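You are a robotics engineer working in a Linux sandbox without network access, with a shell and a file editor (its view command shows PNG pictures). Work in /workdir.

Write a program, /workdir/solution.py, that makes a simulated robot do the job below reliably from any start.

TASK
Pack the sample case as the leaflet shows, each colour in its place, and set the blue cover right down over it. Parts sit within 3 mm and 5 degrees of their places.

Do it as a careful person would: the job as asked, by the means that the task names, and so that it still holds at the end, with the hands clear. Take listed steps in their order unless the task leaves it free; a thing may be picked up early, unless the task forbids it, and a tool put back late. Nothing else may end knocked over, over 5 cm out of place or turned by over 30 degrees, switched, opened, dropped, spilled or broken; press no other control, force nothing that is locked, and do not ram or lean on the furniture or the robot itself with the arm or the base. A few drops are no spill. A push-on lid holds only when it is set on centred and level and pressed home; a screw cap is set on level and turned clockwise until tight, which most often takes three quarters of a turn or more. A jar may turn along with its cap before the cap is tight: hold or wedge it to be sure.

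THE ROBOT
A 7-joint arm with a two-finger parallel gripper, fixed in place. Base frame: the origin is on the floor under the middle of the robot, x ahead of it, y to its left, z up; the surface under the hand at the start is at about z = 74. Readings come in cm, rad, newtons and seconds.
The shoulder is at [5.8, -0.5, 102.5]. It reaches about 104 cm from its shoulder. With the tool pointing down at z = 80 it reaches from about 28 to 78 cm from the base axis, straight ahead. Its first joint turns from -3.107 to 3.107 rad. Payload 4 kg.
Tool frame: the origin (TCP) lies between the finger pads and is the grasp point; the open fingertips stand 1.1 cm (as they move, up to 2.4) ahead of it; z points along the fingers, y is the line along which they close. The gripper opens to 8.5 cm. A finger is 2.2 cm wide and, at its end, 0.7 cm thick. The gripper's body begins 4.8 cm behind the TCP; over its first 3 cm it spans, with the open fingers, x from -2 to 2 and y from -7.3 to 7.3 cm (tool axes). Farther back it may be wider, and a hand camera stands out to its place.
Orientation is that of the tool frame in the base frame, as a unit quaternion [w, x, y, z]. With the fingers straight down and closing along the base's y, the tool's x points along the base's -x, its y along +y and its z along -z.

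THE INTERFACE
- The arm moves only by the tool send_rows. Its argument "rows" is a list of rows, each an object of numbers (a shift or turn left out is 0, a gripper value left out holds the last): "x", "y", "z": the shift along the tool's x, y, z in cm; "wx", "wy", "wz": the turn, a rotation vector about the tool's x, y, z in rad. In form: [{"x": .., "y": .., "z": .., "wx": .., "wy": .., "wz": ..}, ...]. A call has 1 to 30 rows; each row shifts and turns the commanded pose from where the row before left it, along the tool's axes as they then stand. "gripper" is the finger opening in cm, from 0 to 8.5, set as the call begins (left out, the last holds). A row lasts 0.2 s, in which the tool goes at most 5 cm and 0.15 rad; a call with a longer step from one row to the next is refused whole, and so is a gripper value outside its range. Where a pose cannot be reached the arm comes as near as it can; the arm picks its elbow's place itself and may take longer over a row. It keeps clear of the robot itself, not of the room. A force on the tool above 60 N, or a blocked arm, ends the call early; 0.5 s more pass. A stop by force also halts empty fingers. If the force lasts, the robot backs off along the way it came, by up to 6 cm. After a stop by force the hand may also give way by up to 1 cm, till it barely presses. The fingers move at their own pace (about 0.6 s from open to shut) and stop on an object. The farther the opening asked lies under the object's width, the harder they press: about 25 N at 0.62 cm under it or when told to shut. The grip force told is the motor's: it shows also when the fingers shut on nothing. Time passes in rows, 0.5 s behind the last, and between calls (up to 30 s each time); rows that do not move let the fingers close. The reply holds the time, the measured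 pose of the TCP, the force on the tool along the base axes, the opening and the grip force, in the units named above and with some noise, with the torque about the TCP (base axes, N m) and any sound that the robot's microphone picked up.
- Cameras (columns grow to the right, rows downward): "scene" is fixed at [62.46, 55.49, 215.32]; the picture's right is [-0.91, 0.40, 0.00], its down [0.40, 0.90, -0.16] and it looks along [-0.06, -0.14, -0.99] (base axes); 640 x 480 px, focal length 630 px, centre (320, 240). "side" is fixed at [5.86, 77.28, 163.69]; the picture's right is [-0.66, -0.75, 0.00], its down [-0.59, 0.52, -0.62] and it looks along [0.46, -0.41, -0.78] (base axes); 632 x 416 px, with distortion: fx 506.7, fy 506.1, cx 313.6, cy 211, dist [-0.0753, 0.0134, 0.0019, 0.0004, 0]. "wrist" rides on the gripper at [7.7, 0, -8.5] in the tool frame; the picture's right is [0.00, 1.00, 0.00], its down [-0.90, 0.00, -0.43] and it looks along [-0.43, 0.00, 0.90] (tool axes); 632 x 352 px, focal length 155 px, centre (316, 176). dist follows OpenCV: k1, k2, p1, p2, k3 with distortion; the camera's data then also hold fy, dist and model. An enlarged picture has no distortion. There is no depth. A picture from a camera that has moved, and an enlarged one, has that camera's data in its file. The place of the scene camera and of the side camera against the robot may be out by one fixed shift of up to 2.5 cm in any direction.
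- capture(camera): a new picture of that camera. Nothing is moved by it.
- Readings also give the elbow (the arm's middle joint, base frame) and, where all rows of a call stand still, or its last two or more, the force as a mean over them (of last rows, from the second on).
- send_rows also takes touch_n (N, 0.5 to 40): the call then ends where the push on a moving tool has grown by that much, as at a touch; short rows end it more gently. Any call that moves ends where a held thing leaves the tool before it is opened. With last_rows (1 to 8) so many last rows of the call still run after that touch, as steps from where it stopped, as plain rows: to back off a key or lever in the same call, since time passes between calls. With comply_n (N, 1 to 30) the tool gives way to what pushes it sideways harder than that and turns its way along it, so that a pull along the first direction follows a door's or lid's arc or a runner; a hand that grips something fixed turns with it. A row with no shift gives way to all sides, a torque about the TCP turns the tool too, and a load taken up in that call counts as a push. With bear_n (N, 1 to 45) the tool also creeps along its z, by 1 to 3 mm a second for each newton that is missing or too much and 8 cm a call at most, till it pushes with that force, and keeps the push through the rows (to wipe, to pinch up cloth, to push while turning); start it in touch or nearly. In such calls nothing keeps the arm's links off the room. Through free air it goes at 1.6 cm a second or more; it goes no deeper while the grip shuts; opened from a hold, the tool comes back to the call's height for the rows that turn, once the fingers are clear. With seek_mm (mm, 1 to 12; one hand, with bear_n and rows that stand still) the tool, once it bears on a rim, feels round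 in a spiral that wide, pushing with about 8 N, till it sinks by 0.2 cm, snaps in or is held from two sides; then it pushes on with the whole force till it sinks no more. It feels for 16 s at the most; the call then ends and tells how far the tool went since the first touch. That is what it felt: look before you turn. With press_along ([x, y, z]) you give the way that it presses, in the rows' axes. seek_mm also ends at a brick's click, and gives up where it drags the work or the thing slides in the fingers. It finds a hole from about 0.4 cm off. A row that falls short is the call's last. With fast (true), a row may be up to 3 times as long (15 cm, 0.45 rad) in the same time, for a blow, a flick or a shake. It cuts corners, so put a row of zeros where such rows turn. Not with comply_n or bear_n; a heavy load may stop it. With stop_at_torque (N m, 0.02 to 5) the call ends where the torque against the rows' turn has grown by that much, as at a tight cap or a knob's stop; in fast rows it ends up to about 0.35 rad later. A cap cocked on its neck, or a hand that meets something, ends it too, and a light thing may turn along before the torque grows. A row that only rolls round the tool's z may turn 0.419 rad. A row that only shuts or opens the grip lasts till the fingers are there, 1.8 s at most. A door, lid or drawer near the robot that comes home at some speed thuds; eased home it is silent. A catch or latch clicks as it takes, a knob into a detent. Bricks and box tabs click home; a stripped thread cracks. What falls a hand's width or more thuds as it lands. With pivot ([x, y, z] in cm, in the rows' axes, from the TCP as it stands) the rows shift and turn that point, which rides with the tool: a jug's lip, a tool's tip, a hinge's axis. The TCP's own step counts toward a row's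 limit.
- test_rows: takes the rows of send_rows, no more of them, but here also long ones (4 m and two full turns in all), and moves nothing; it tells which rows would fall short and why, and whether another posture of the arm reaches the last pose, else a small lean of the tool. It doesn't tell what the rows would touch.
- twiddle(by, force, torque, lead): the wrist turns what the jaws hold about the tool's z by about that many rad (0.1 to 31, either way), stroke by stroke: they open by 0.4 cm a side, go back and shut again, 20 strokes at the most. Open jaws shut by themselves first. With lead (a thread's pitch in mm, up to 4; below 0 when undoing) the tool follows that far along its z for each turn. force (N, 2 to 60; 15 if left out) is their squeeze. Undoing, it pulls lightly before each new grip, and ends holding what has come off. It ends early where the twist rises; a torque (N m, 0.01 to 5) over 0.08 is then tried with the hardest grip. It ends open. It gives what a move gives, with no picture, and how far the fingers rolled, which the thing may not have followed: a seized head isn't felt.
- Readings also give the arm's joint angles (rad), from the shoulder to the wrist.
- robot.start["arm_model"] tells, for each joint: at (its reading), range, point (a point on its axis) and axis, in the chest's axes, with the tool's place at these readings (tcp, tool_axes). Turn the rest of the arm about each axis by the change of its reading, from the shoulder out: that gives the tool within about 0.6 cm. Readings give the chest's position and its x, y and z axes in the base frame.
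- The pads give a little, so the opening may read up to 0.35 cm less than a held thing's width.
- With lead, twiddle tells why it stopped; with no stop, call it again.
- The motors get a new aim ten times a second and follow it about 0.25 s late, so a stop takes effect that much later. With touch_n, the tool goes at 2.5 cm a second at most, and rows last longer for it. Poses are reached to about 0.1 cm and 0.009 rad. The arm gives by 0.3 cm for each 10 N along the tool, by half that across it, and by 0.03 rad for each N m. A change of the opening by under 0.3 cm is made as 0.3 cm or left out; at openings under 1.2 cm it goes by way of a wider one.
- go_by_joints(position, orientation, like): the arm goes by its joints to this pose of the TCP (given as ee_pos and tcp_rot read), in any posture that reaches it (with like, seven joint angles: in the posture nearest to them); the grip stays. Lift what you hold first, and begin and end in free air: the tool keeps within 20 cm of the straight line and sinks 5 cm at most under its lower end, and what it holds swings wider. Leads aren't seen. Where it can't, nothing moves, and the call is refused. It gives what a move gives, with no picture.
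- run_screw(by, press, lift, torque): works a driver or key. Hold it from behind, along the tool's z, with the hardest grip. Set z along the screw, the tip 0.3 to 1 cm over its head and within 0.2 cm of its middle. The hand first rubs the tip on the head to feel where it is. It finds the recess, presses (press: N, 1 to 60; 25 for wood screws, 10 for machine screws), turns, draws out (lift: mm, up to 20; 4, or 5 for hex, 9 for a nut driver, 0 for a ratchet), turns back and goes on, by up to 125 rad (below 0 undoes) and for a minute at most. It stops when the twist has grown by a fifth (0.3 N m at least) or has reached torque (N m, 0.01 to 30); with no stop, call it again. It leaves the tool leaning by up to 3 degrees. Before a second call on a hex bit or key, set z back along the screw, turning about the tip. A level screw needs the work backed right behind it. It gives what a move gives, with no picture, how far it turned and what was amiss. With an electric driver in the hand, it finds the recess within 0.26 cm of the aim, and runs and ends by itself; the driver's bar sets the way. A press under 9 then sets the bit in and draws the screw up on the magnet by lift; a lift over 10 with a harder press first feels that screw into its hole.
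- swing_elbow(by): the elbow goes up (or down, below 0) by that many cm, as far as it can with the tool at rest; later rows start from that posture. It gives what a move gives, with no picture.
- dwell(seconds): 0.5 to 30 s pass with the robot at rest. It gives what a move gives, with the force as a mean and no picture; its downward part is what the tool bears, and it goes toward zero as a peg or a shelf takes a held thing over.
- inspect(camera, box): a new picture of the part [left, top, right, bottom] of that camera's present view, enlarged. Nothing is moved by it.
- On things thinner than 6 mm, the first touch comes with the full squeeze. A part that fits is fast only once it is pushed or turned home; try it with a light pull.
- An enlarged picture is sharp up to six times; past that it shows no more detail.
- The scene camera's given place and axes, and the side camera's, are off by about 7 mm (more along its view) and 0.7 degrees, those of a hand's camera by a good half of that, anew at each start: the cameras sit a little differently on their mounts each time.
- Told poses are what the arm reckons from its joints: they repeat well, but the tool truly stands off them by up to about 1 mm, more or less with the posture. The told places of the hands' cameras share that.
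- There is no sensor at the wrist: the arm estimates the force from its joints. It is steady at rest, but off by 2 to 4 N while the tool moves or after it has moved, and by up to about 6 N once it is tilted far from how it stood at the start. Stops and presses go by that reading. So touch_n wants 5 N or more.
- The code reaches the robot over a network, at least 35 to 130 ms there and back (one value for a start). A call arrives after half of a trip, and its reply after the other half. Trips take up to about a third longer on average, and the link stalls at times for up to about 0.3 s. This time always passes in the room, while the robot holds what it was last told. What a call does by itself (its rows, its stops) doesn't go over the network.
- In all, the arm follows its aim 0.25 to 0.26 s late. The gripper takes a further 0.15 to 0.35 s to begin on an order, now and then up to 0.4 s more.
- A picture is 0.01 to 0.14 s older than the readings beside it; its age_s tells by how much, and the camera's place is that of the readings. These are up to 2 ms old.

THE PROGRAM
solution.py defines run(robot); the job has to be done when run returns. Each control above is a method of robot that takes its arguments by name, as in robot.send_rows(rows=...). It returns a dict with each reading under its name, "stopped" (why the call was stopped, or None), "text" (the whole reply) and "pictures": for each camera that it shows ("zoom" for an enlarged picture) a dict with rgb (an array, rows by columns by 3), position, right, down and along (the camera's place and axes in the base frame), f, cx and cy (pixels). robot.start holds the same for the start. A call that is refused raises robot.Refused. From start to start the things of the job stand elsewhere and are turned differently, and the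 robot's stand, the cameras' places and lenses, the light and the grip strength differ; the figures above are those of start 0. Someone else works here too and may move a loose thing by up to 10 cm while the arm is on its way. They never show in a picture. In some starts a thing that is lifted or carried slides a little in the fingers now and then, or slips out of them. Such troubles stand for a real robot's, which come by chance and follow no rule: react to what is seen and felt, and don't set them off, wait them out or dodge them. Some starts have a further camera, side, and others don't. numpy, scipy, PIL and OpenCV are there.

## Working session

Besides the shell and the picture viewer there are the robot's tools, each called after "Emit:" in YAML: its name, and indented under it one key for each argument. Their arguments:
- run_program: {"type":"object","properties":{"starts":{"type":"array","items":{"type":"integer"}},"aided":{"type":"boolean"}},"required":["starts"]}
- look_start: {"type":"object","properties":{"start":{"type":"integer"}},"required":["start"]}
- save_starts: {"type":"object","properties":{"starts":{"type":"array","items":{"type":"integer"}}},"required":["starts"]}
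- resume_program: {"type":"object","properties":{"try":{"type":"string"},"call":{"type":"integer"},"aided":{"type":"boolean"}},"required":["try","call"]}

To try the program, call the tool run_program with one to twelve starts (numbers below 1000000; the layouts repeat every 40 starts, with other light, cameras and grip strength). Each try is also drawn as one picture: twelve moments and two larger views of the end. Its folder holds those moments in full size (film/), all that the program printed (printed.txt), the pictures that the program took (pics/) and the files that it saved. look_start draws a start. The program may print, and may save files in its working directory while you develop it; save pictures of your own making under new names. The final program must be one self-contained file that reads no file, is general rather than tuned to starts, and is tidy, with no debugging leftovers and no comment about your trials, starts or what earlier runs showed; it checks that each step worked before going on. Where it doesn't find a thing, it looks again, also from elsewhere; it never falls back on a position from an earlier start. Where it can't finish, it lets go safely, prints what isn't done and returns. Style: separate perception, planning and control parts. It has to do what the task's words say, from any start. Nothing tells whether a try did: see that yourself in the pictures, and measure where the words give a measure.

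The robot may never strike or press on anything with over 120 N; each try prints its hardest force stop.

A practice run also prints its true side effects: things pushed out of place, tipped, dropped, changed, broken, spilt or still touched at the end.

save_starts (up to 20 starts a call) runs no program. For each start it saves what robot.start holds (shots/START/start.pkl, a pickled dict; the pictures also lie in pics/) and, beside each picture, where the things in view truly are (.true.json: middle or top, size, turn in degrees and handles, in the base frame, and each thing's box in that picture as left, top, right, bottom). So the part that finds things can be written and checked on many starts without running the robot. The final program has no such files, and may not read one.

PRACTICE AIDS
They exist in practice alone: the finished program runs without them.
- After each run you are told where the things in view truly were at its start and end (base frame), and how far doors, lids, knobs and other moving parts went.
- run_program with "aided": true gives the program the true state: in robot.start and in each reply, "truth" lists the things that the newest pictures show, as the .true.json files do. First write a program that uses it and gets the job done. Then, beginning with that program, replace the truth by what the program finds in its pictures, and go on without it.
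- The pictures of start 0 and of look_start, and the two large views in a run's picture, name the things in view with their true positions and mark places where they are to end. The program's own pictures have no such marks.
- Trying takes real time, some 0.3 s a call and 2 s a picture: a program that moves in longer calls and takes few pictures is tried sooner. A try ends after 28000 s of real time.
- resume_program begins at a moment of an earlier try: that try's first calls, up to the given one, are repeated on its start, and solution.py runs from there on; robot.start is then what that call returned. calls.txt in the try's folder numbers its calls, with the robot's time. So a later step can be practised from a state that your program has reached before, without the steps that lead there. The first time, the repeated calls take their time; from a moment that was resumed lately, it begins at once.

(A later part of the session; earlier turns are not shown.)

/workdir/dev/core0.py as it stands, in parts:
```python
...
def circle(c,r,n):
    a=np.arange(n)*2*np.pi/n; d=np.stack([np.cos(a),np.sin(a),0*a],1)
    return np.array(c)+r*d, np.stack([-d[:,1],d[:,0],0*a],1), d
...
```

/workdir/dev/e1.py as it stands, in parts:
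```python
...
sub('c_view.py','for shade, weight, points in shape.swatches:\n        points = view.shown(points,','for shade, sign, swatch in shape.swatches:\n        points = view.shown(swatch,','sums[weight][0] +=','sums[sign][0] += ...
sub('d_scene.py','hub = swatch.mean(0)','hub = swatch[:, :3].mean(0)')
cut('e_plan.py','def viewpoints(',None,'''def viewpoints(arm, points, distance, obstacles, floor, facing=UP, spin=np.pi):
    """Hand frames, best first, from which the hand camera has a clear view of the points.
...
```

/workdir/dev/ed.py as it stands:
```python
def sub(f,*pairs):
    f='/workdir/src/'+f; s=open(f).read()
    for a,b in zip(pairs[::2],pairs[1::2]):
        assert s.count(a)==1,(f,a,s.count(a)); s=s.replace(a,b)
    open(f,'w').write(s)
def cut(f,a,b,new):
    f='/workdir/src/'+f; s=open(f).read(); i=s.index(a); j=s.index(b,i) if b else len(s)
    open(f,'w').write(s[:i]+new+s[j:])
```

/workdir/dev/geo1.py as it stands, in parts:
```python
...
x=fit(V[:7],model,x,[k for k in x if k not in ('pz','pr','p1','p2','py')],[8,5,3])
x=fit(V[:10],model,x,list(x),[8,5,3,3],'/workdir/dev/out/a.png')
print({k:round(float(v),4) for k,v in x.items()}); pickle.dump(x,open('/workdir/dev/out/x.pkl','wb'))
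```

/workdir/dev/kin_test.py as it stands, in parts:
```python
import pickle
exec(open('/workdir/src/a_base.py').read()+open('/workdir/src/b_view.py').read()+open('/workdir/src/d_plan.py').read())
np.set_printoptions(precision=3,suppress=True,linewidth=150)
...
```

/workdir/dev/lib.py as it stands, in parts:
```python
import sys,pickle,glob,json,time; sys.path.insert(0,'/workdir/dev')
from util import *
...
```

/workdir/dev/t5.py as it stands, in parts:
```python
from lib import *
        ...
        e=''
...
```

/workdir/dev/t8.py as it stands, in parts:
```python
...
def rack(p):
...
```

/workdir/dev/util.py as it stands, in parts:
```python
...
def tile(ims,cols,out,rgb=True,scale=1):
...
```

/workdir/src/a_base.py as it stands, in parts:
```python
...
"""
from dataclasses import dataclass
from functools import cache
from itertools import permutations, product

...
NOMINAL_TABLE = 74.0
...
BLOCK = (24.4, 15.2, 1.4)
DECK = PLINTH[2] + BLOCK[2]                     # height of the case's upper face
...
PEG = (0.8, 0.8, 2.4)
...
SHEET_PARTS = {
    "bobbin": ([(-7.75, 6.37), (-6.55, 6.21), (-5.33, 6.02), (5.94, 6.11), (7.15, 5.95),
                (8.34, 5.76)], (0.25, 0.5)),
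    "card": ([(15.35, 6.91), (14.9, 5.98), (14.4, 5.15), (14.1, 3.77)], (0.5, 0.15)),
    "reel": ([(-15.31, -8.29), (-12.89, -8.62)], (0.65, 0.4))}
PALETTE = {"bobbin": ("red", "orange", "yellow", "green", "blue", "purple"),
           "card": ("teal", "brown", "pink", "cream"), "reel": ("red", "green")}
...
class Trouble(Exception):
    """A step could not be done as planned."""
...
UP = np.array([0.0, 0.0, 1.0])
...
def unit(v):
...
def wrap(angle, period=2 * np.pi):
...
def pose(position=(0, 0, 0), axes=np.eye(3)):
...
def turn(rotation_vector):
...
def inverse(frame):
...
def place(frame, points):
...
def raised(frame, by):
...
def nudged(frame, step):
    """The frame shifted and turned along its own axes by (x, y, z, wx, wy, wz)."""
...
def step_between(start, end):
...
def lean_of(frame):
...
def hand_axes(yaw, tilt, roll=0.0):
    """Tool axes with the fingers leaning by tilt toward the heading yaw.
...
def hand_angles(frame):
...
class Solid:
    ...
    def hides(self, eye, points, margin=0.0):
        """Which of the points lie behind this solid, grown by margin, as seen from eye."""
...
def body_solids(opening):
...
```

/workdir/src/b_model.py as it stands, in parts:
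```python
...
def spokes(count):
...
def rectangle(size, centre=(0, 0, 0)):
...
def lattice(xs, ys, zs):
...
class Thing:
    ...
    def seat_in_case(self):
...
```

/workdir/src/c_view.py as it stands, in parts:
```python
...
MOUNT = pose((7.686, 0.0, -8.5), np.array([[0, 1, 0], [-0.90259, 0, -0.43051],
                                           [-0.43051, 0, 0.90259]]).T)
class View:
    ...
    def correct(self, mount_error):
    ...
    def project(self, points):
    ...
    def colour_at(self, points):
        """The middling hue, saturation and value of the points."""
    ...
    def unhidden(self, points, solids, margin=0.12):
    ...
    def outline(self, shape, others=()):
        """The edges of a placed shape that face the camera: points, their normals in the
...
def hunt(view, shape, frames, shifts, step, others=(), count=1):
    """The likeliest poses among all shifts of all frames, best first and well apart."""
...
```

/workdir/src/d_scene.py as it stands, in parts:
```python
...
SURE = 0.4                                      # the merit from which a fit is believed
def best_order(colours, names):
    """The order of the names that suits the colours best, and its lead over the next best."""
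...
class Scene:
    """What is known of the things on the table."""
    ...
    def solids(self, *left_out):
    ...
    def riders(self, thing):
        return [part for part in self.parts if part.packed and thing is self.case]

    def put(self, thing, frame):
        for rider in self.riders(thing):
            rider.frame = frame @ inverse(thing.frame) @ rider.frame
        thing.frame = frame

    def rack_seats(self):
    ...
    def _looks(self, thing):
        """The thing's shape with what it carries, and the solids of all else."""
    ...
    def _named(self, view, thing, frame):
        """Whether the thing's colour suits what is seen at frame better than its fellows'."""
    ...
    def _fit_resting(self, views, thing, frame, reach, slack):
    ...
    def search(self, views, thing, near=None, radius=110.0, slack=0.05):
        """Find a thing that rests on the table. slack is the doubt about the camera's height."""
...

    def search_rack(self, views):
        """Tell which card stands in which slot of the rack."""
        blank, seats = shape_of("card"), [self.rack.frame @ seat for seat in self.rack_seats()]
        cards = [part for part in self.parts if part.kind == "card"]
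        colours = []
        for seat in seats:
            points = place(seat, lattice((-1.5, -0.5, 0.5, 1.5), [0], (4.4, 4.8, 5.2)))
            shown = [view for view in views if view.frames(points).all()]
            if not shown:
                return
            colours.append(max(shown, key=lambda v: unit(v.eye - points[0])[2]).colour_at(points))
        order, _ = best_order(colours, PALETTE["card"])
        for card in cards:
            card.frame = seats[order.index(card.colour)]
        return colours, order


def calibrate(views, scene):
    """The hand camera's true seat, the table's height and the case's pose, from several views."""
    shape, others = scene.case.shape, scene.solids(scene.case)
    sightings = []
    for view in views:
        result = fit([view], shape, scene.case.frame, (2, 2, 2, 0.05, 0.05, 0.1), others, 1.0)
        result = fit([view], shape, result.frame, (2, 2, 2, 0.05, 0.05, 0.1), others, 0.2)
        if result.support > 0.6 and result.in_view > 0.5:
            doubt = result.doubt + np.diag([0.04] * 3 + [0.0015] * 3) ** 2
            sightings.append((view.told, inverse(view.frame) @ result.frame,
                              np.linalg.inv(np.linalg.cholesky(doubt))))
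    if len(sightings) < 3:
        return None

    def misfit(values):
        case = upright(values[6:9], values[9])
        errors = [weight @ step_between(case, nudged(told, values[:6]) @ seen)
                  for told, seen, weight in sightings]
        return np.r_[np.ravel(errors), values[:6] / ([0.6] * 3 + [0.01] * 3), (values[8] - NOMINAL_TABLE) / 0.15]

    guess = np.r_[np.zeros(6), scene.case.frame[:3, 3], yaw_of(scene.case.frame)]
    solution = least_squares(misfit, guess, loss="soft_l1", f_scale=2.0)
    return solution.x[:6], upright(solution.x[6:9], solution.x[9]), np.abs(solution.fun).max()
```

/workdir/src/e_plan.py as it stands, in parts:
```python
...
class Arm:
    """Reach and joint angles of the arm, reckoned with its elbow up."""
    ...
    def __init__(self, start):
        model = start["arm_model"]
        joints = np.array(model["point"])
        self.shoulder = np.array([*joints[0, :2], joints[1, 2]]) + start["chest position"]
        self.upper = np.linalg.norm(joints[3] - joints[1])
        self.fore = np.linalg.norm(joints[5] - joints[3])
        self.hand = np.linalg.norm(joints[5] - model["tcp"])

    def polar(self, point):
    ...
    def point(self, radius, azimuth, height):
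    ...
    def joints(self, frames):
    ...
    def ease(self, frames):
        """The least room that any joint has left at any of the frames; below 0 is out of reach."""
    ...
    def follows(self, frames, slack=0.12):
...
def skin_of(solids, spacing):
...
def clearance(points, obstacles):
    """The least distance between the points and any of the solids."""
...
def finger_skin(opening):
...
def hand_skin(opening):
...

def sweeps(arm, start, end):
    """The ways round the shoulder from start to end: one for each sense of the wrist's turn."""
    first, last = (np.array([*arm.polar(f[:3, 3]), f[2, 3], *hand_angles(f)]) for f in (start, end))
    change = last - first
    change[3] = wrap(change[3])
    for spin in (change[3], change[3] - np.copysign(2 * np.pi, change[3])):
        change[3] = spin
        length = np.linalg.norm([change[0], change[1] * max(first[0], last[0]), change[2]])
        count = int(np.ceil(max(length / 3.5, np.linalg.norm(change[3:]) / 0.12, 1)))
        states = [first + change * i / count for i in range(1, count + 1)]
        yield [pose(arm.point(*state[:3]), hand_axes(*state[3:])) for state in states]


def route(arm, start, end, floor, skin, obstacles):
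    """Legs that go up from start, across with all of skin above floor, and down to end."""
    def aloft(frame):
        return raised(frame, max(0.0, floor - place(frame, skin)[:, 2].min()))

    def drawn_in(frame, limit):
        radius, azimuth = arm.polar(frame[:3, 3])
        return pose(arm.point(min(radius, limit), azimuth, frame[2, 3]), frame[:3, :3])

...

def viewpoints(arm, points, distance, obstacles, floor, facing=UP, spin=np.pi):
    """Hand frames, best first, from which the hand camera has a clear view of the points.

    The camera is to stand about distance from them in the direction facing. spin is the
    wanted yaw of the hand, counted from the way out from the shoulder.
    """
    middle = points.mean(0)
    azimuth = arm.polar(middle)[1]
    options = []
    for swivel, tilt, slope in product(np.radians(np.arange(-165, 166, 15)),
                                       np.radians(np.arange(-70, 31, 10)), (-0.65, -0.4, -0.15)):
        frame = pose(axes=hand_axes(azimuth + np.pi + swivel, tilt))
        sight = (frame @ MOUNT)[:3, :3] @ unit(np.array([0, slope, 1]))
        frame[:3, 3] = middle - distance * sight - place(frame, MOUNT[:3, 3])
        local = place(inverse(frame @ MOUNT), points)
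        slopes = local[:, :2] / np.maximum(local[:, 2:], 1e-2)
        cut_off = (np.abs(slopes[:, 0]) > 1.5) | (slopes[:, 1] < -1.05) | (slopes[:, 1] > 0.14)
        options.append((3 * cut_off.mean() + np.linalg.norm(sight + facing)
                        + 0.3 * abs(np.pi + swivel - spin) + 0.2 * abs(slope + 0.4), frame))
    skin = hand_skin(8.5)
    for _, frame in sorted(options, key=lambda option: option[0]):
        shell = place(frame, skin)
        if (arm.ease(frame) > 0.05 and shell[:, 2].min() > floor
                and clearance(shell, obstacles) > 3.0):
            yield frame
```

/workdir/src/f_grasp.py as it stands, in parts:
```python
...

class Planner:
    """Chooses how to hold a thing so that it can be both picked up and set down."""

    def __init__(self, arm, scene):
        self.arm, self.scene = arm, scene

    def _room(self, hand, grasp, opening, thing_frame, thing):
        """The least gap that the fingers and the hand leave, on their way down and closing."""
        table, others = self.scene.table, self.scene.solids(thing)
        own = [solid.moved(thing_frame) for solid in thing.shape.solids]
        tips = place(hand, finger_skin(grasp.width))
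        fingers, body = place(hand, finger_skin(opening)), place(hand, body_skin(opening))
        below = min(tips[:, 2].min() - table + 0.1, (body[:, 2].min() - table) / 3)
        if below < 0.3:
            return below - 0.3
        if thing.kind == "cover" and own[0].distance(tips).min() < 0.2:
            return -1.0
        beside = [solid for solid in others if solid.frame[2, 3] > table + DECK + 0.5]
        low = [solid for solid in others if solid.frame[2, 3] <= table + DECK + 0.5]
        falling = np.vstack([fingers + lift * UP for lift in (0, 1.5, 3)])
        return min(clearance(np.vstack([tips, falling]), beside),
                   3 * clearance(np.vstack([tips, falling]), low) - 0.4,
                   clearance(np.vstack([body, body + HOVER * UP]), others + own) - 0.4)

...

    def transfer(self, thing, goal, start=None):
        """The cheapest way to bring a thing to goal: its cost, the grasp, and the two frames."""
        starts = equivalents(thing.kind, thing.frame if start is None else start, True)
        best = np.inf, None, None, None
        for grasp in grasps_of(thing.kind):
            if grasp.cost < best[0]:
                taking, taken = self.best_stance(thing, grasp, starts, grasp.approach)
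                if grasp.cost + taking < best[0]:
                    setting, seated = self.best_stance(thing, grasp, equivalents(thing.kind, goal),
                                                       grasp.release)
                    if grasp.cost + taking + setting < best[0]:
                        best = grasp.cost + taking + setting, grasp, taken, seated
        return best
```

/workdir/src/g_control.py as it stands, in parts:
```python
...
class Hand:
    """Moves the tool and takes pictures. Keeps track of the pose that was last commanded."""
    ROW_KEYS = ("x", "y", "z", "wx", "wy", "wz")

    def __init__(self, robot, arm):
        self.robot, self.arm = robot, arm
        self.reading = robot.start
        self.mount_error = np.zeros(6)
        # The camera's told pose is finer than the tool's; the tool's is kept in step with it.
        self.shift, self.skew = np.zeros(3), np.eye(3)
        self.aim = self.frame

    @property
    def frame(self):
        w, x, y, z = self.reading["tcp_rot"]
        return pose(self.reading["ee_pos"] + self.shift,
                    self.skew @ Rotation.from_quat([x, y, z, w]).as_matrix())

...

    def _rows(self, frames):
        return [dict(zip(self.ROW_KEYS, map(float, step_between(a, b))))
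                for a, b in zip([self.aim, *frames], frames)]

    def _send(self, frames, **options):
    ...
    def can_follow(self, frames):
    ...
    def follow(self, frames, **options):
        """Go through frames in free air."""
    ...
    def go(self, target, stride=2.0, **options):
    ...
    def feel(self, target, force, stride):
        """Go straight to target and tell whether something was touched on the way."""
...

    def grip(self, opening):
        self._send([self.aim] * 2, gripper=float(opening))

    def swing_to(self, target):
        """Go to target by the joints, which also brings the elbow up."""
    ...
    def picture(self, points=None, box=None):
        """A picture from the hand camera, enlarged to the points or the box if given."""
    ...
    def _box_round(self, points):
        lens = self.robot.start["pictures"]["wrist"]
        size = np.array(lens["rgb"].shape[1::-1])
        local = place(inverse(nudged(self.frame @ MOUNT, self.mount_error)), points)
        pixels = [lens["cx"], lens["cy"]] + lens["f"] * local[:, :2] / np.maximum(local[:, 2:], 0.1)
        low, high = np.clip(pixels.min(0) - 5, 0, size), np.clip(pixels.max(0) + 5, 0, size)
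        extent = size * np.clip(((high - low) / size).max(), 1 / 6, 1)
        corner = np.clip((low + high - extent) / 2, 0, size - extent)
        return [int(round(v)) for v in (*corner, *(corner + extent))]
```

```bash
cd /workdir && cat > dev/e3.py <<'E'
from ed import *
cut('d_scene.py','    def search_rack(','def calibrate','''    def search_rack(self, views):
        """Tell which card stands in which slot of the rack."""
        seats = [self.rack.frame @ seat for seat in self.rack_seats()]
        colours = []
        for seat in seats:
            points = place(seat, lattice((-1.5, -0.5, 0.5, 1.5), [0], (4.6, 5.0, 5.4)))
            shown = [view for view in views if view.frames(points).all()]
            if not shown:
                return
            colours.append(max(shown, key=lambda v: unit(v.eye - points[0])[2]).colour_at(points))
        order, _ = best_order(colours, PALETTE["card"])
        for card in self.parts:
            if card.kind == "card":
                card.frame = seats[order.index(card.colour)]

    def share_in_view(self, view, thing, also=()):
        shape, others = self._looks(thing)
        points, _, _, seen = view.outline(shape.moved(thing.frame), [*others, *also, *view.screens])
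        return (seen & view.frames(points)).sum() / max(len(points), 1)

    def confirm(self, view, thing, reach=0.4, spread=None):
        """Look for a thing where it is thought to be, and bring that up to date if it is there."""
        if spread is None and thing.kind == "card" and lean_of(thing.frame) < 0.3:
            spread = (0.3, 0.15, 0.03, 0.06, 0.01, 0.04)
        if spread is None:
            result = self._fit_resting([view], thing, thing.frame, reach, 0.03)
        else:
            shape, others = self._looks(thing)
            result = fit([view], shape, thing.frame, spread, others, reach)
        if result.merit < SURE or not self._named(view, thing, result.frame):
            return None
        self.put(thing, result.frame)
        return result

    def in_hand(self, view, thing, grasp):
        """Where a held thing is: as it was grasped, unless the picture shows it has slid."""
        expected = view.hand @ inverse(grasp.hand)
        pads = pose(place(expected, grasp.contact), view.hand[:3, :3])
        level = pose(pads[:3, 3], hand_axes(hand_angles(pads)[0], 0))
        steady = fit([view], thing.shape, expected, (0.1, 0.05, 0.01, 0.01, 0.004, 0.01), (),
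                     0.25, level)
        loose_spread = (0.4, 0.05, 0.4, 0.015, 0.15, 0.015)
        loose = fit([view], thing.shape, expected, loose_spread, (), 0.5, pads)
        if max(steady.support, loose.support) < 0.7:
            ticks = np.arange(-2.0, 2.1, 0.2)
            shifts = lattice(ticks, [0], ticks) @ pads[:3, :3].T
            frames = [nudged(pads, np.r_[0, 0, 0, 0, angle, 0]) @ inverse(pads) @ expected
                      for angle in np.arange(-0.6, 0.61, 0.06)]
            for _, frame in hunt(view, thing.shape, frames, shifts, 0.2, view.screens, 3):
                other = fit([view], thing.shape, frame, loose_spread, (), 0.3, pads)
                loose = max(loose, other, key=lambda result: result.support)
        return steady if steady.support > loose.support - 0.08 else loose

    def read_leaflet(self, views):
        """Give each part the place that the leaflet draws it in. Tells whether that was clear."""
        result = fit(views, self.leaflet.shape, self.leaflet.frame,
                     (1, 1, 0.3, 0.02, 0.01, 0.05), (), 0.8)
        if result.support < 0.7:
            return False
        self.leaflet.frame = result.frame
        sheet, grid = result.frame @ SHEET_ON_EASEL, lattice(*[np.linspace(-1, 1, 7)] * 2, [0])
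        for kind, (spots, half) in SHEET_PARTS.items():
            colours = []
            for spot in spots:
                points = place(sheet, grid * (*half, 0) + (*spot, 0))
                shown = [view for view in views
                         if (view.frames(points) & view.unhidden(points, view.screens)).all()]
                if not shown:
                    return False
                colours.append(max(shown, key=lambda view: view.focal).colour_at(points))
            order, lead = best_order(colours, PALETTE[kind])
            if lead < 1.0:
                return False
            for part in self.parts:
                if part.kind == kind:
                    part.seat = order.index(part.colour)
        return True


''')
cut('e_plan.py','def route(','def viewpoints','''def aloft(frame, skin, floor):
    """The frame, raised if need be until all of skin is above floor."""
    return raised(frame, max(0.0, floor - place(frame, skin)[:, 2].min()))


def route(arm, start, end, skin, obstacles):
    """Frames that lead round the shoulder from start to end, nearer to it if they must."""
    def drawn_in(frame, limit):
        radius, azimuth = arm.polar(frame[:3, 3])
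        return pose(arm.point(min(radius, limit), azimuth, frame[2, 3]), frame[:3, :3])

    def through(stops):
        frames = [start]
        for stop in stops:
            if np.abs(stop - frames[-1]).max() > 1e-6:
                ways = [way for way in sweeps(arm, frames[-1], stop)
                        if arm.follows([frames[-1], *way])]
                if not ways:
                    return None
                frames += ways[0]
        return frames[1:]

    needed = min(1.2, min(clearance(place(frame, skin), obstacles) for frame in (start, end)) - 0.1)
    for limit in (200, 72, 66, 60, 52, 44):
        frames = through([drawn_in(start, limit), drawn_in(end, limit), end])
        if frames and clearance(np.array([place(f, skin) for f in frames]), obstacles) > needed:
            return frames
    return None


''')
E
python3 dev/e3.py
cat > src/h_job.py <<'E'
class Changed(Trouble):
    """Things are not where the plan took them to be."""


def corners_of(solids):
    return skin_of(solids, 100.0)


class Packer:
    """Does the job, step by step, and checks each step."""
    # Radius, azimuth from the middle of the work area (degrees) and tilt of the survey's stops.
    SURVEY = [(38, 17, -10), (38, -38, -10), (64, -35, -20), (64, -8, -20), (64, 20, -20)]
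    WIDER = [(64, 48, -20), (44, 62, -10), (50, 5, 0), (50, -22, 0), (44, -80, -10), (64, -62, -20)]

    def __init__(self, robot):
        self.arm = Arm(robot.start)
        self.hand, self.scene = Hand(robot, self.arm), Scene()
        self.planner = Planner(self.arm, self.scene)
        self.held, self.grasp = None, None
        overhead = robot.start["pictures"]["scene"]
        eye, along = np.array(overhead["position"]), np.array(overhead["along"])
        self.heading = self.arm.polar(eye + along * (NOMINAL_TABLE - eye[2]) / along[2])[1]

    # ---- moving about -------------------------------------------------------

    def _skin(self):
        skin = hand_skin(self.hand.opening)
        if self.held:
            load = place(inverse(self.grasp.hand), skin_of(self.held.shape.solids, 2.0))
            skin = np.vstack([skin, load])
        return skin

    def _floor(self):
        """The height above which the hand and its load pass over everything but the leaflet."""
        tops = [self.scene.table + (7.0 if self.held is self.scene.cover else 9.2)]
        tops += [corners_of([solid])[:, 2].max()
                 for solid in self.scene.solids(self.scene.leaflet, self.held)]
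        return max(tops) + 1.5

    def _aloft(self, frame):
        return aloft(frame, self._skin(), self._floor())

    def rise(self):
        top = self._aloft(self.hand.aim)
        if top[2, 3] > self.hand.aim[2, 3] + 0.05:
            self.hand.follow(eased(self.hand.aim, top))

    def travel(self, target, **options):
        """Go up, and over everything, to the place above target."""
        self.rise()
        target = self._aloft(target)
        if np.abs(target - self.hand.aim).max() < 1e-3:
            return
        frames = route(self.arm, self.hand.aim, target, self._skin(), self.scene.solids(self.held))
        if frames and self.hand.can_follow(frames):
            self.hand.follow(frames + [target], **options)
            return
        high = max(self.scene.table + 34, target[2, 3])
        for end in (self.hand.aim, target):
            radius, azimuth = self.arm.polar(end[:3, 3])
            stop = pose(self.arm.point(min(radius, 62), azimuth, high), end[:3, :3])
            if end is target:
                self.hand.swing_to(stop)
            else:
                self.hand.go(stop)
        self.hand.go(target, **options)

    # ---- looking ------------------------------------------------------------

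    def look_at(self, points, distance, facing=UP, spin=np.pi):
        """Bring the hand camera in front of the points and take a picture of them."""
        for frame in islice(viewpoints(self.arm, points, distance, self.scene.solids(self.held),
                                       self._floor() + 1.0, facing, spin), 1):
            self.travel(frame)
            return self.hand.picture(points)
        raise Trouble("there is no place to look from")

    def _survey_views(self, stops):
        views = []
        for radius, offset, tilt in stops:
            azimuth = self.heading + np.radians(offset)
            stop = pose(self.arm.point(radius, azimuth, self.scene.table + 34),
                        hand_axes(azimuth + np.pi, np.radians(tilt)))
            if self.hand.elbow_up():
                self.travel(stop)
            else:
                self.hand.swing_to(stop)
            views.append(self.hand.picture(box=self.hand.window))
        return views

    def _search_missing(self, views, things, slack=0.05):
        for thing in things:
            if thing.frame is None and thing.kind == "card" and self.scene.rack.frame is not None:
                self.scene.search_rack(views)
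            elif thing.frame is None:
                self.scene.search(views, thing, slack=slack)
        return [thing for thing in things if thing.frame is None]

    def survey(self):
        """Find all things, and on the way find out how the hand camera really sits."""
        scene = self.scene
        large = [scene.leaflet, scene.case, scene.cover, scene.rack]
        views = self._survey_views(self.SURVEY)
        wider = iter(self.WIDER)

        def find(things, slack):
            fresh = views
            while self._search_missing(fresh, things, slack):
                fresh = self._survey_views(islice(wider, 1))
                if not fresh:
                    return
                views.extend(fresh)

        find(large, 0.7)
        if scene.case.frame is None or scene.leaflet.frame is None:
            raise Trouble("the case or the leaflet was not found")
        self._calibrate(views)
        for thing in (scene.leaflet, scene.cover, scene.rack):
            if thing.frame is not None:
                scene.search(views, thing, corners_of(thing.solids()).mean(0), 14.0)
        find(scene.parts, 0.05)

    def _calibrate(self, survey_views):
        case, views = self.scene.case, []
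        for side, spin in ((1.2, 4.4), (-1.2, 1.9), (np.pi, np.pi), (0.0, 1.0), (2.4, 5.2)):
            azimuth = self.arm.polar(case.frame[:3, 3])[1] + np.pi + side
            facing = unit(UP + 0.55 * np.array([np.cos(azimuth), np.sin(azimuth), 0]))
            views.append(self.look_at(corners_of(case.solids()), 27.0, facing, spin))
            before = case.frame
            if not self.scene.search(views[-1:], case, case.frame[:3, 3], 3.0, 0.7):
                self.find_again(case, 0.7)
            if np.linalg.norm(case.frame[:2, 3] - before[:2, 3]) > 2.0:
                views, survey_views = views[-1:], []
        found = calibrate(views + survey_views, self.scene)
        if found is None:
            raise Trouble("the hand camera could not be calibrated")
        self.hand.mount_error, case.frame, _ = found
        self.scene.table = case.frame[2, 3]
        for view in survey_views:
            view.correct(self.hand.mount_error)

    def read_leaflet(self):
        for distance, rise, spin in ((36, 0.4, np.pi), (30, 0.0, 2.4), (42, 0.9, 3.9)):
            sheet = self.scene.leaflet.frame @ SHEET_ON_EASEL
            views = [self.look_at(place(sheet, rectangle((40, 21), (0, -2, 0))), distance,
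                                  unit(sheet[:3, 2] + rise * UP), spin)]
            for size, middle in (((26, 6), (4, 5.5, 0)), ((12, 8), (-13, -8, 0))):
                views.append(self.hand.picture(place(sheet, rectangle(size, middle))))
            if self.scene.read_leaflet(views):
                return
            self.scene.search(views[:1], self.scene.leaflet, sheet[:3, 3], 25.0)
        raise Trouble("the leaflet could not be read")

    def find_again(self, thing, slack=0.05):
        """Search for a thing round the place where it was last known, then everywhere."""
        last = corners_of(thing.solids()).mean(0)
        last[2] = self.scene.table
        self.hand.grip(8.5)
        for distance, spin in ((30, np.pi), (42, 1.7), (42, 4.6)):
            view = self.look_at(last + 0.45 * distance * spokes(8), distance, UP, spin)
            if self.scene.search([view], thing, last, distance, slack):
                return
        for stop in self.SURVEY + self.WIDER:
            if self.scene.search(self._survey_views([stop]), thing, slack=slack):
                return
        thing.frame = None
        raise Trouble(f"the {thing} was not found")

    def _check_surroundings(self, view, middle, *left_out):
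        """See that the loose things near middle are where they were. Tells which are not."""
        moved = []
        for thing in (self.scene.case, self.scene.cover, *self.scene.parts):
            if (thing.frame is not None and not thing.packed and thing not in left_out
                    and clearance(middle, thing.solids()) < 10
                    and self.scene.share_in_view(view, thing) > 0.5
                    and not self.scene.confirm(view, thing, 0.6)):
                moved.append(thing)
        return moved

    # ---- taking and setting down ----------------------------------------------

    def _holds(self):
        return abs(self.hand.opening - self.grasp.width + 0.1) < min(0.45, self.grasp.width / 2)

    def take(self, thing, grasp, frame):
        """Pick a thing up. frame is the one of its equivalent frames that the grasp is meant for."""
        hand, scene = self.hand, self.scene
        thing.frame = frame
        self.rise()
        hand.grip(grasp.approach)
        self.travel(frame @ grasp.hand)
        middle = place(frame, grasp.contact)
        view = hand.picture(middle + (16 if thing is scene.cover else 9) * spokes(8))
        moved = self._check_surroundings(view, middle, thing)
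        if not scene.confirm(view, thing, 0.6):
            moved.append(thing)
        for other in moved:
            if not scene.search([view], other, other.frame[:3, 3], 14.0):
                self.find_again(other)
        if moved:
            raise Changed(f"the {moved[0]} has moved")

        target = thing.frame @ grasp.hand
        above = raised(target, corners_of(thing.solids())[:, 2].max() + 0.8
                       - place(target, finger_skin(grasp.approach))[:, 2].min())
        hand.go(raised(target, hand.aim[2, 3] - target[2, 3]))
        if hand.feel(above, 12, 0.5) or hand.feel(target, 10, 0.3):
            self.rise()
            raise Changed(f"the fingers met something on their way to the {thing}")
        hand.grip(0.0)
        pads = inverse(hand.frame) @ thing.frame
        self.held, self.grasp = thing, replace(grasp, hand=inverse(centred(pads, grasp)))
        result = self._holds() and self._measure_hold(hand.picture(corners_of(thing.solids())))
        if not result:
            self.let_go()
            raise Changed(f"the {thing} was not grasped well")
        thing.packed = False
        self.rise()

    def _measure_hold(self, view):
        result = self.scene.in_hand(view, self.held, self.grasp)
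        if result.support < 0.35:
            return False
        self.held.frame = result.frame
        self.grasp = replace(self.grasp, hand=inverse(result.frame) @ view.hand)
        return True

    def let_go(self):
        self.held.frame = self.hand.frame @ inverse(self.grasp.hand)
        self.hand.grip(max(self.grasp.release, self.hand.opening + 0.4))
        self.held = None
        self.rise()

    def _gap(self, goal):
        """How far the held thing is above goal."""
        return (self.hand.frame @ inverse(self.grasp.hand))[2, 3] - goal[2, 3]

    def _sight_case(self):
        """See where the case is from the place above the seat, or from beside it."""
        scene, thing = self.scene, self.held
        if thing is scene.cover:
            self.travel(self.planner.sidelong(thing, self.grasp, self.hand.aim, self._floor()))
        thing.frame = self.hand.frame @ inverse(self.grasp.hand)
        view = self.hand.picture(corners_of(scene.case.solids() + thing.solids()))
        self._check_hold(view)
        if not (scene.confirm(view, scene.case, 0.6)
                or scene.search([view], scene.case, scene.case.frame[:3, 3], 14.0)):
            raise Trouble("the case was not seen")

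    def _check_hold(self, view):
        if not self._holds() or not self._measure_hold(view):
            raise Trouble(f"the {self.held} is not held as it should be")

    def insert(self, seat):
        """Bring the held thing to seat, which is given in the case's frame, and let go of it."""
        hand, scene, thing = self.hand, self.scene, self.held
        depth = PEG[2] if thing.kind == "reel" else BLOCK[2]

        def target(height):
            return raised(scene.case.frame @ seat, height) @ self.grasp.hand

        if thing is scene.cover:
            self.hand.aim, aim = self._aloft(target(0)), self.hand.aim
            stop = self.planner.sidelong(thing, self.grasp, self.hand.aim, self._floor())
            self.hand.aim = aim
            self.travel(stop)
        else:
            self.travel(target(0))
        thing.frame = hand.frame @ inverse(self.grasp.hand)
        view = hand.picture(corners_of(scene.case.solids() + thing.solids()))
        self._check_hold(view)
        if not (scene.confirm(view, scene.case, 0.6)
                or scene.search([view], scene.case, scene.case.frame[:3, 3], 14.0)):
            raise Trouble("the case was not seen")
        self.travel(target(0))
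        if hand.feel(target(depth + 0.5), 12, 0.5):
            raise Trouble(f"the {thing} met something above its place")
        for attempt in range(4):
            thing.frame = hand.frame @ inverse(self.grasp.hand)
            near = place(scene.case.frame @ seat, 4.5 * spokes(8) + depth * UP)
            view = hand.picture(np.vstack([corners_of(thing.solids()), near]))
            self._check_hold(view)
            if thing is not scene.cover:
                result = fit([view], scene._looks(scene.case)[0], scene.case.frame,
                             (0.15, 0.15, 0.01, 0.0003, 0.0003, 0.004),
                             scene._looks(scene.case)[1], 0.25)
                if result.support > 0.5:
                    scene.put(scene.case, result.frame)
            hand.go(target(depth + 0.4))
            hand.feel(target(-0.3), 8, 0.1)
            if self._gap(scene.case.frame @ seat) < 0.2:
                break
            hand.go(target(depth + 0.5), 0.5)
        else:
            raise Trouble(f"the {thing} would not go in")
        self.let_go()
        thing.frame = scene.case.frame @ seat
        thing.packed = True
        view = hand.picture(corners_of(scene.case.solids() + thing.solids()))
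        scene.confirm(view, scene.case, 0.4)
        scene.confirm(view, thing, 0.4, (0.15, 0.15, 0.3, 0.05, 0.05, 0.03))

    def pack(self, thing):
        for attempt in range(3):
            try:
                goal = self.scene.case.frame @ thing.seat_in_case()
                cost, grasp, taken, seated = self.planner.transfer(thing, goal)
                if grasp is None:
                    raise Trouble(f"the {thing} is out of reach")
                seat = inverse(self.scene.case.frame) @ seated
                self.take(thing, grasp, taken)
                self.insert(seat)
                return
            except Changed as trouble:
                print(trouble)


def run(robot):
    packer = Packer(robot)
    packer.survey()
    packer.read_leaflet()
    scene = packer.scene
    for part in sorted(scene.parts, key=lambda part: (list(PALETTE).index(part.kind), part.seat)):
        packer.pack(part)
    packer.pack(scene.cover)
E
cat > dev/e4.py <<'E'
from ed import *
cut('h_job.py','    def _sight_case','    def _check_hold','')
sub('a_base.py','from dataclasses import dataclass\n','from dataclasses import dataclass, replace\n','import permutations, product','import islice, permutations, product')
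sub('e_plan.py','def sweeps(','''def eased(start, end):
    """Frames along the straight way from start to end, in small steps at first."""
    step = step_between(start, end)
    length, gone, frames = np.linalg.norm(step[:3]), 0.0, []
    while gone < length:
        gone = min(gone + np.clip(0.5 * gone, 0.4, 2.0), length)
        frames.append(nudged(start, step * gone / length))
    return frames


def sweeps(''')
sub('f_grasp.py','class Planner:','''def centred(hold, grasp):
    """A thing's frame in the hand's frame, as the closing pads will leave it."""
    planned = inverse(grasp.hand)
    contact = place(hold, grasp.contact) * (1, 0, 1)
    squared = np.cross(hold[:3, :3] @ planned[1, :3], (0, 1, 0))
    axes = turn(squared) @ hold[:3, :3]
    return pose(contact - axes @ grasp.contact, axes)


class Planner:''','''    def transfer(self''','''    def sidelong(self, thing, grasp, over, floor):
        """A hand frame near over from which the camera sees the case past the thing it holds."""
        load = [solid.moved(inverse(grasp.hand)) for solid in thing.shape.solids]
        screens = load + body_solids(grasp.width)[:6]
        skin = np.vstack([skin_of(load, 3.0), hand_skin(grasp.width)])
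        deck = place(self.scene.case.frame, lattice(np.linspace(-12, 12, 7), (-7, -2, 2, 7), [DECK]))
        options = []
        for reach, way in product((14, 19, 24), spokes(12)):
            frame = pose(over[:3, 3] + reach * way, over[:3, :3])
            if self.arm.ease(frame) > 0 and clearance(place(frame, skin),
                                                      self.scene.leaflet.solids()) > 2:
                points = place(inverse(frame), deck)
                local = place(inverse(MOUNT), points)
                seen = (np.abs(local[:, :2]) < (1.9, 1.1) * local[:, 2:]).all(1)
                for solid in screens:
                    seen &= ~solid.hides(MOUNT[:3, 3], points, 0.3)
                options.append((min(seen.mean(), 0.7) - 0.01 * reach, frame))
        return max(options, key=lambda option: option[0])[1] if options else over

    def transfer(self''')
sub('f_grasp.py','table, others = self.scene.table, self.scene.solids(thing)','table, others = self.scene.table, self.scene.solids(thing, *self.scene.covered_by(thing))')
sub('d_scene.py','''    def put(self''','''    def covered_by(self, thing):
        return self.riders(self.case) if thing is self.cover else []

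    def put(self''','''        return [part for part in self.parts if part.packed and thing is self.case]''','''        return [part for part in self.parts if part.packed and thing is self.case]''')
sub('g_control.py','''        self.aim = self.frame

    @property
    def frame''','''        self.aim = self.frame
        self.lens = robot.start["pictures"]["wrist"]
        self.size = np.array(self.lens["rgb"].shape[1::-1])
        self.window = [int(v) for v in np.tile(self.size, 2) * (0.25, 0.06, 0.75, 0.56)]

    @property
    def frame''','''    def _rows(''','''    def elbow_up(self):
        apart = wrap(self.reading["joint angles"] - self.arm.joints(self.frame)[0])
        return np.abs(apart).max() < 1.0

    def _rows(''','''        lens = self.robot.start["pictures"]["wrist"]
        size = np.array(lens["rgb"].shape[1::-1])
''','''        lens, size = self.lens, self.size
''','''    def grip(self, opening):
        self._send([self.aim] * 2, gripper=float(opening))''','''    def grip(self, opening):
        self._send([self.aim], gripper=float(opening))''')
E
python3 dev/e4.py
cat > dev/trace.py <<'E'


# ---------------- development trace (not part of the final program) ----------------
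import pickle,time,traceback,io,sys
np.set_printoptions(precision=3,suppress=True,linewidth=200)
_T=open('trace.txt','w'); _PICS=[]; _S={'truth':{},'t':0,'packer':None,'n':0}
def _log(*a): print(*a,file=_T,flush=True)
def _tname(t): return {'bobbin':f'{t.colour} silk bobbin','card':f'{t.colour} wool card','reel':f'{t.colour} braid reel','case':'sample case','cover':'case cover'}.get(t.kind)
def _terr(t):
    tr=_S['truth'].get(_tname(t))
    if tr is None or t.frame is None: return ''
    h={'bobbin':2.6,'card':2.8,'reel':1.0,'case':2.5,'cover':4.6}[t.kind]
    return f"truth-err {place(t.frame,(0,0,h))-tr['centre']} tilt {tr['tilt']}"
_View=View
class View(_View):
    def __init__(s,picture,mount_error=np.zeros(6),opening=None):
        _View.__init__(s,picture,mount_error,opening); s.n=len(_PICS); P=_S['packer']
        _PICS.append(dict(pic={k:(cv2.imencode('.png',v)[1] if k=='rgb' else v) for k,v in picture.items()},mount=mount_error,opening=opening,fits=[],truth=dict(_S['truth']),
            things=[(t.kind,t.colour,t.frame,t.seat,t.packed) for t in P.scene.things],table=P.scene.table,held=P.held and (str(P.held),P.grasp.__dict__)))
        _log(f'  picture {s.n} zoom {s.focal/155:.1f}')
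def _wrap(cls,name,show):
    f=getattr(cls,name)
    def g(self,*a,**k):
        t0=time.process_time()
        r=f(self,*a,**k); show(self,a,k,r,time.process_time()-t0); return r
    setattr(cls,name,g)
def _pre(cls,name,show):
    f=getattr(cls,name)
    def g(self,*a,**k): show(self,a,k); return f(self,*a,**k)
    setattr(cls,name,g)
_q=lambda r:'FAIL' if not r else f'sup {r.support:.2f} view {r.in_view:.2f} col {r.colour:.2f}'
_fit=fit
def fit(views,shape,frame,spread,others=(),reach=.4,anchor=None):
    r=_fit(views,shape,frame,spread,others,reach,anchor); _S['last']=r
    for v in views:
        p,_,_,seen=v.outline(shape.moved(r.frame),[*others,*v.screens]); _PICS[v.n]['fits'].append((v.project(p[seen]).astype('f2'),r.support))
    return r
_wrap(Scene,'search',lambda s,a,k,r,t:_log('  search',a[1],_q(r),_terr(a[1]) if r else '',f'{t:.1f}s'))
def _confirm(f):
    def g(s,view,thing,*a,**k):
        b=thing.frame; r=f(s,view,thing,*a,**k); _log('  confirm',thing,_q(r),_q(_S['last']) if not r else step_between(b,thing.frame),_terr(thing)); return r
    return g
Scene.confirm=_confirm(Scene.confirm)
_wrap(Scene,'in_hand',lambda s,a,k,r,t:_log('  in_hand',a[1],_q(r),step_between(a[0].hand@inverse(a[2].hand),r.frame),_terr(Thing(a[1].kind,a[1].colour,r.frame)),f'{t:.1f}s'))
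_wrap(Scene,'read_leaflet',lambda s,a,k,r,t:_log('  leaflet',r,[(str(p),p.seat) for p in s.parts]))
_wrap(Planner,'transfer',lambda s,a,k,r,t:_log('PLAN',a[0],f'cost {r[0]:.2f}',r[1] and (np.degrees(hand_angles(r[1].hand)).round(),r[1].contact),f'{t:.1f}s'))
_cal=calibrate
def calibrate(*a): r=_cal(*a); _log('calibrate',r and (r[0],r[1][:3,3],r[2:])); return r
def _sent(s,a,k,r,t):
    R=s.reading; e=step_between(a[0][-1],s.frame); e=np.r_[a[0][-1][:3,:3]@e[:3],a[0][-1][:3,:3]@e[3:]]
    _log(f"    #{_S['n']} t{R['time']:.1f} rows {len(a[0])} {k or ''} at {s.frame[:3,3].round(2)} err {e} F {np.round(R['wrist_force'],1)} w {R['width']}",(r or '')[:70],*[l for l in R['text'].split('\n') if 'sound' in l.lower() or 'heard' in l.lower()])
_wrap(Hand,'_send',_sent)
_wrap(Hand,'swing_to',lambda s,a,k,r,t:_log('    swing',s.frame[:3,3],s.reading['joint angles']))
_wrap(Hand,'can_follow',lambda s,a,k,r,t:r or _log('    cannot follow'))
for _n in ('take','insert','let_go','find_again','survey','read_leaflet','set_aside','inspect'):
    if hasattr(Packer,_n): _pre(Packer,_n,lambda s,a,k,n=_n:_log(n.upper(),*[x for x in a if isinstance(x,Thing)]))
_pre(Packer,'__init__',lambda s,a,k:_S.update(packer=s))
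_pre(Trouble,'__init__',lambda s,a,k:_log('TROUBLE',*a))
class _Robot:
    def __init__(s,r): s._r=r
    def __getattr__(s,n):
        f=getattr(s._r,n)
        if not callable(f) or n=='Refused': return f
        def g(**k):
            r=f(**k); _S['n']+=1
            if r.get('truth') and r.get('pictures'): _S['truth']={t['name']:t for t in r['truth']}
            return r
        return g
_run=run
def run(robot):
    t0=time.time()
    try: _run(_Robot(robot))
    except Exception: _log(traceback.format_exc()); print(traceback.format_exc()[-300:])
    finally: pickle.dump(_PICS,open('pics.pkl','wb')); _log('END real',round(time.time()-t0),'cpu',round(time.process_time()))
E
cat > dev/ov.py <<'E'
# usage: ov.py rundir n [n...] : pictures with the last fits drawn
import sys,pickle; sys.path.insert(0,'/workdir/dev')
from util import *
P=pickle.load(open(sys.argv[1]+'/pics.pkl','rb')); ims=[]
for a in sys.argv[2:]:
    for n in (range(int(a.split('-')[0]),int(a.split('-')[1])+1) if '-' in a else [int(a)]):
        if n>=len(P): continue
        im=cv2.imdecode(P[n]['pic']['rgb'],1)
        for k,(uv,s) in enumerate(P[n]['fits'][-4:]):
            for u in uv.astype(float):
                if abs(u).max()<3000: cv2.circle(im,tuple(int(x) for x in (u-.5)*16),11,[(0,255,0),(255,255,0),(0,255,255),(255,0,255)][k],-1,cv2.LINE_AA,4)
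        cv2.putText(im,str(n),(5,22),0,.8,(255,255,255),2); ims.append(im)
tile(ims,min(3,len(ims)),'/workdir/dev/out/a.png')
E
dev/build.sh dev/trace.py; python3 dev/t5.py | awk '{print $1,$2,$3,$4,$5,$6,$7}' | grep -v card | head -16
```

```text
1754 solution.py
[ 0.331 0.039 -0.212 -0. -0.005 0.01
1 leaflet [0.99 1. 0.62 0.97] [
1 case [0.89 0.94 1. 0.91] [
1 cover [0.97 0.99 0.82 0.96] [
1 rack [0.83 0.86 1. 0.91] 2.7
1 red bobbin [0.63 0.64 1. 0.99]
1 orange bobbin [0.72 0.76 1. 0.89]
1 yellow bobbin [0.57 0.57 1. 0.98]
1 green bobbin [0.71 0.75 1. 0.89]
1 blue bobbin [0.69 0.69 1. 0.98]
1 purple bobbin [0.68 0.82 0.49 0.87]Traceback (most recent call last):
  File "/workdir/dev/t5.py", line 9, in <module>
    if th.frame is None and sc.rack.frame is not None: print(sc.search_rack(V)[1])
                                                             ~~~~~~~~~~~~~~~~~^^^
TypeError: 'NoneType' object is not subscriptable
```

Emit:
run_program:
  starts: [0]
  aided: true

```text
start 0: the program ran to its end; ended at 114 s after 68 calls; force stops 0; side effects: none; picture: runs/010_start0/film.png
truly, at the start (base frame, cm): sample case middle [51.3, 27.2, 76.5], turned -14.0 degrees; blue silk bobbin middle [29.8, 37.3, 76.6], turned 95.0 degrees; yellow silk bobbin middle [30.0, 51.8, 76.6], turned 44.0 degrees; red silk bobbin middle [32.4, 45.5, 76.6], turned 70.0 degrees; green silk bobbin middle [33.4, 25.5, 76.6], turned -158.0 degrees; orange silk bobbin middle [31.0, 32.3, 76.6], turned -165.0 degrees; purple silk bobbin middle [60.3, 44.0, 76.6], turned 76.0 degrees; pink wool card middle [50.8, 8.5, 77.3], turned -90.0 degrees; teal wool card middle [41.8, 8.5, 77.3], turned -90.0 degrees; cream wool card middle [55.3, 8.5, 77.3],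 turned -90.0 degrees; brown wool card middle [46.3, 8.5, 77.3], turned -90.0 degrees; green braid reel middle [32.1, 5.7, 75.0], turned -143.0 degrees; red braid reel middle [52.3, -7.2, 75.0], turned -79.0 degrees; case cover middle [54.9, 61.4, 78.6], turned -102.0 degrees
truly, at the end (base frame, cm): sample case middle [51.3, 27.2, 76.5], turned -14.0 degrees; blue silk bobbin middle [29.8, 37.3, 76.6], turned 95.0 degrees; yellow silk bobbin middle [30.0, 51.8, 76.6], turned 44.0 degrees; red silk bobbin middle [32.4, 45.5, 76.6], turned 70.0 degrees; green silk bobbin middle [33.4, 25.5, 76.6], turned -158.0 degrees; orange silk bobbin middle [31.0, 32.3, 76.6], turned -165.0 degrees; purple silk bobbin middle [60.3, 44.0, 76.6], turned 76.0 degrees; pink wool card middle [50.8, 8.5, 77.3], turned -90.0 degrees; teal wool card middle [41.8, 8.5, 77.3], turned -90.0 degrees; cream wool card middle [55.3, 8.5, 77.3], turned -90.0 degrees; brown wool card middle [46.3, 8.5, 77.3], turned -90.0 degrees; green braid reel middle [32.1, 5.7, 75.0], turned -143.0 degrees; red braid reel middle [52.3, -7.2, 75.0], turned -79.0 degrees; case cover middle [54.9, 61.4, 78.6], turned -102.0 degrees
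the fingers met something on their way to the blue bobbin
the fingers met something on their way to the blue bobbin
n.py", line 1745, in g
    r=f(**k); _S['n']+=1
           ~~~~~~~~~~~~^^
Refused: row 1 steps farther than a row can; nothing moved
```

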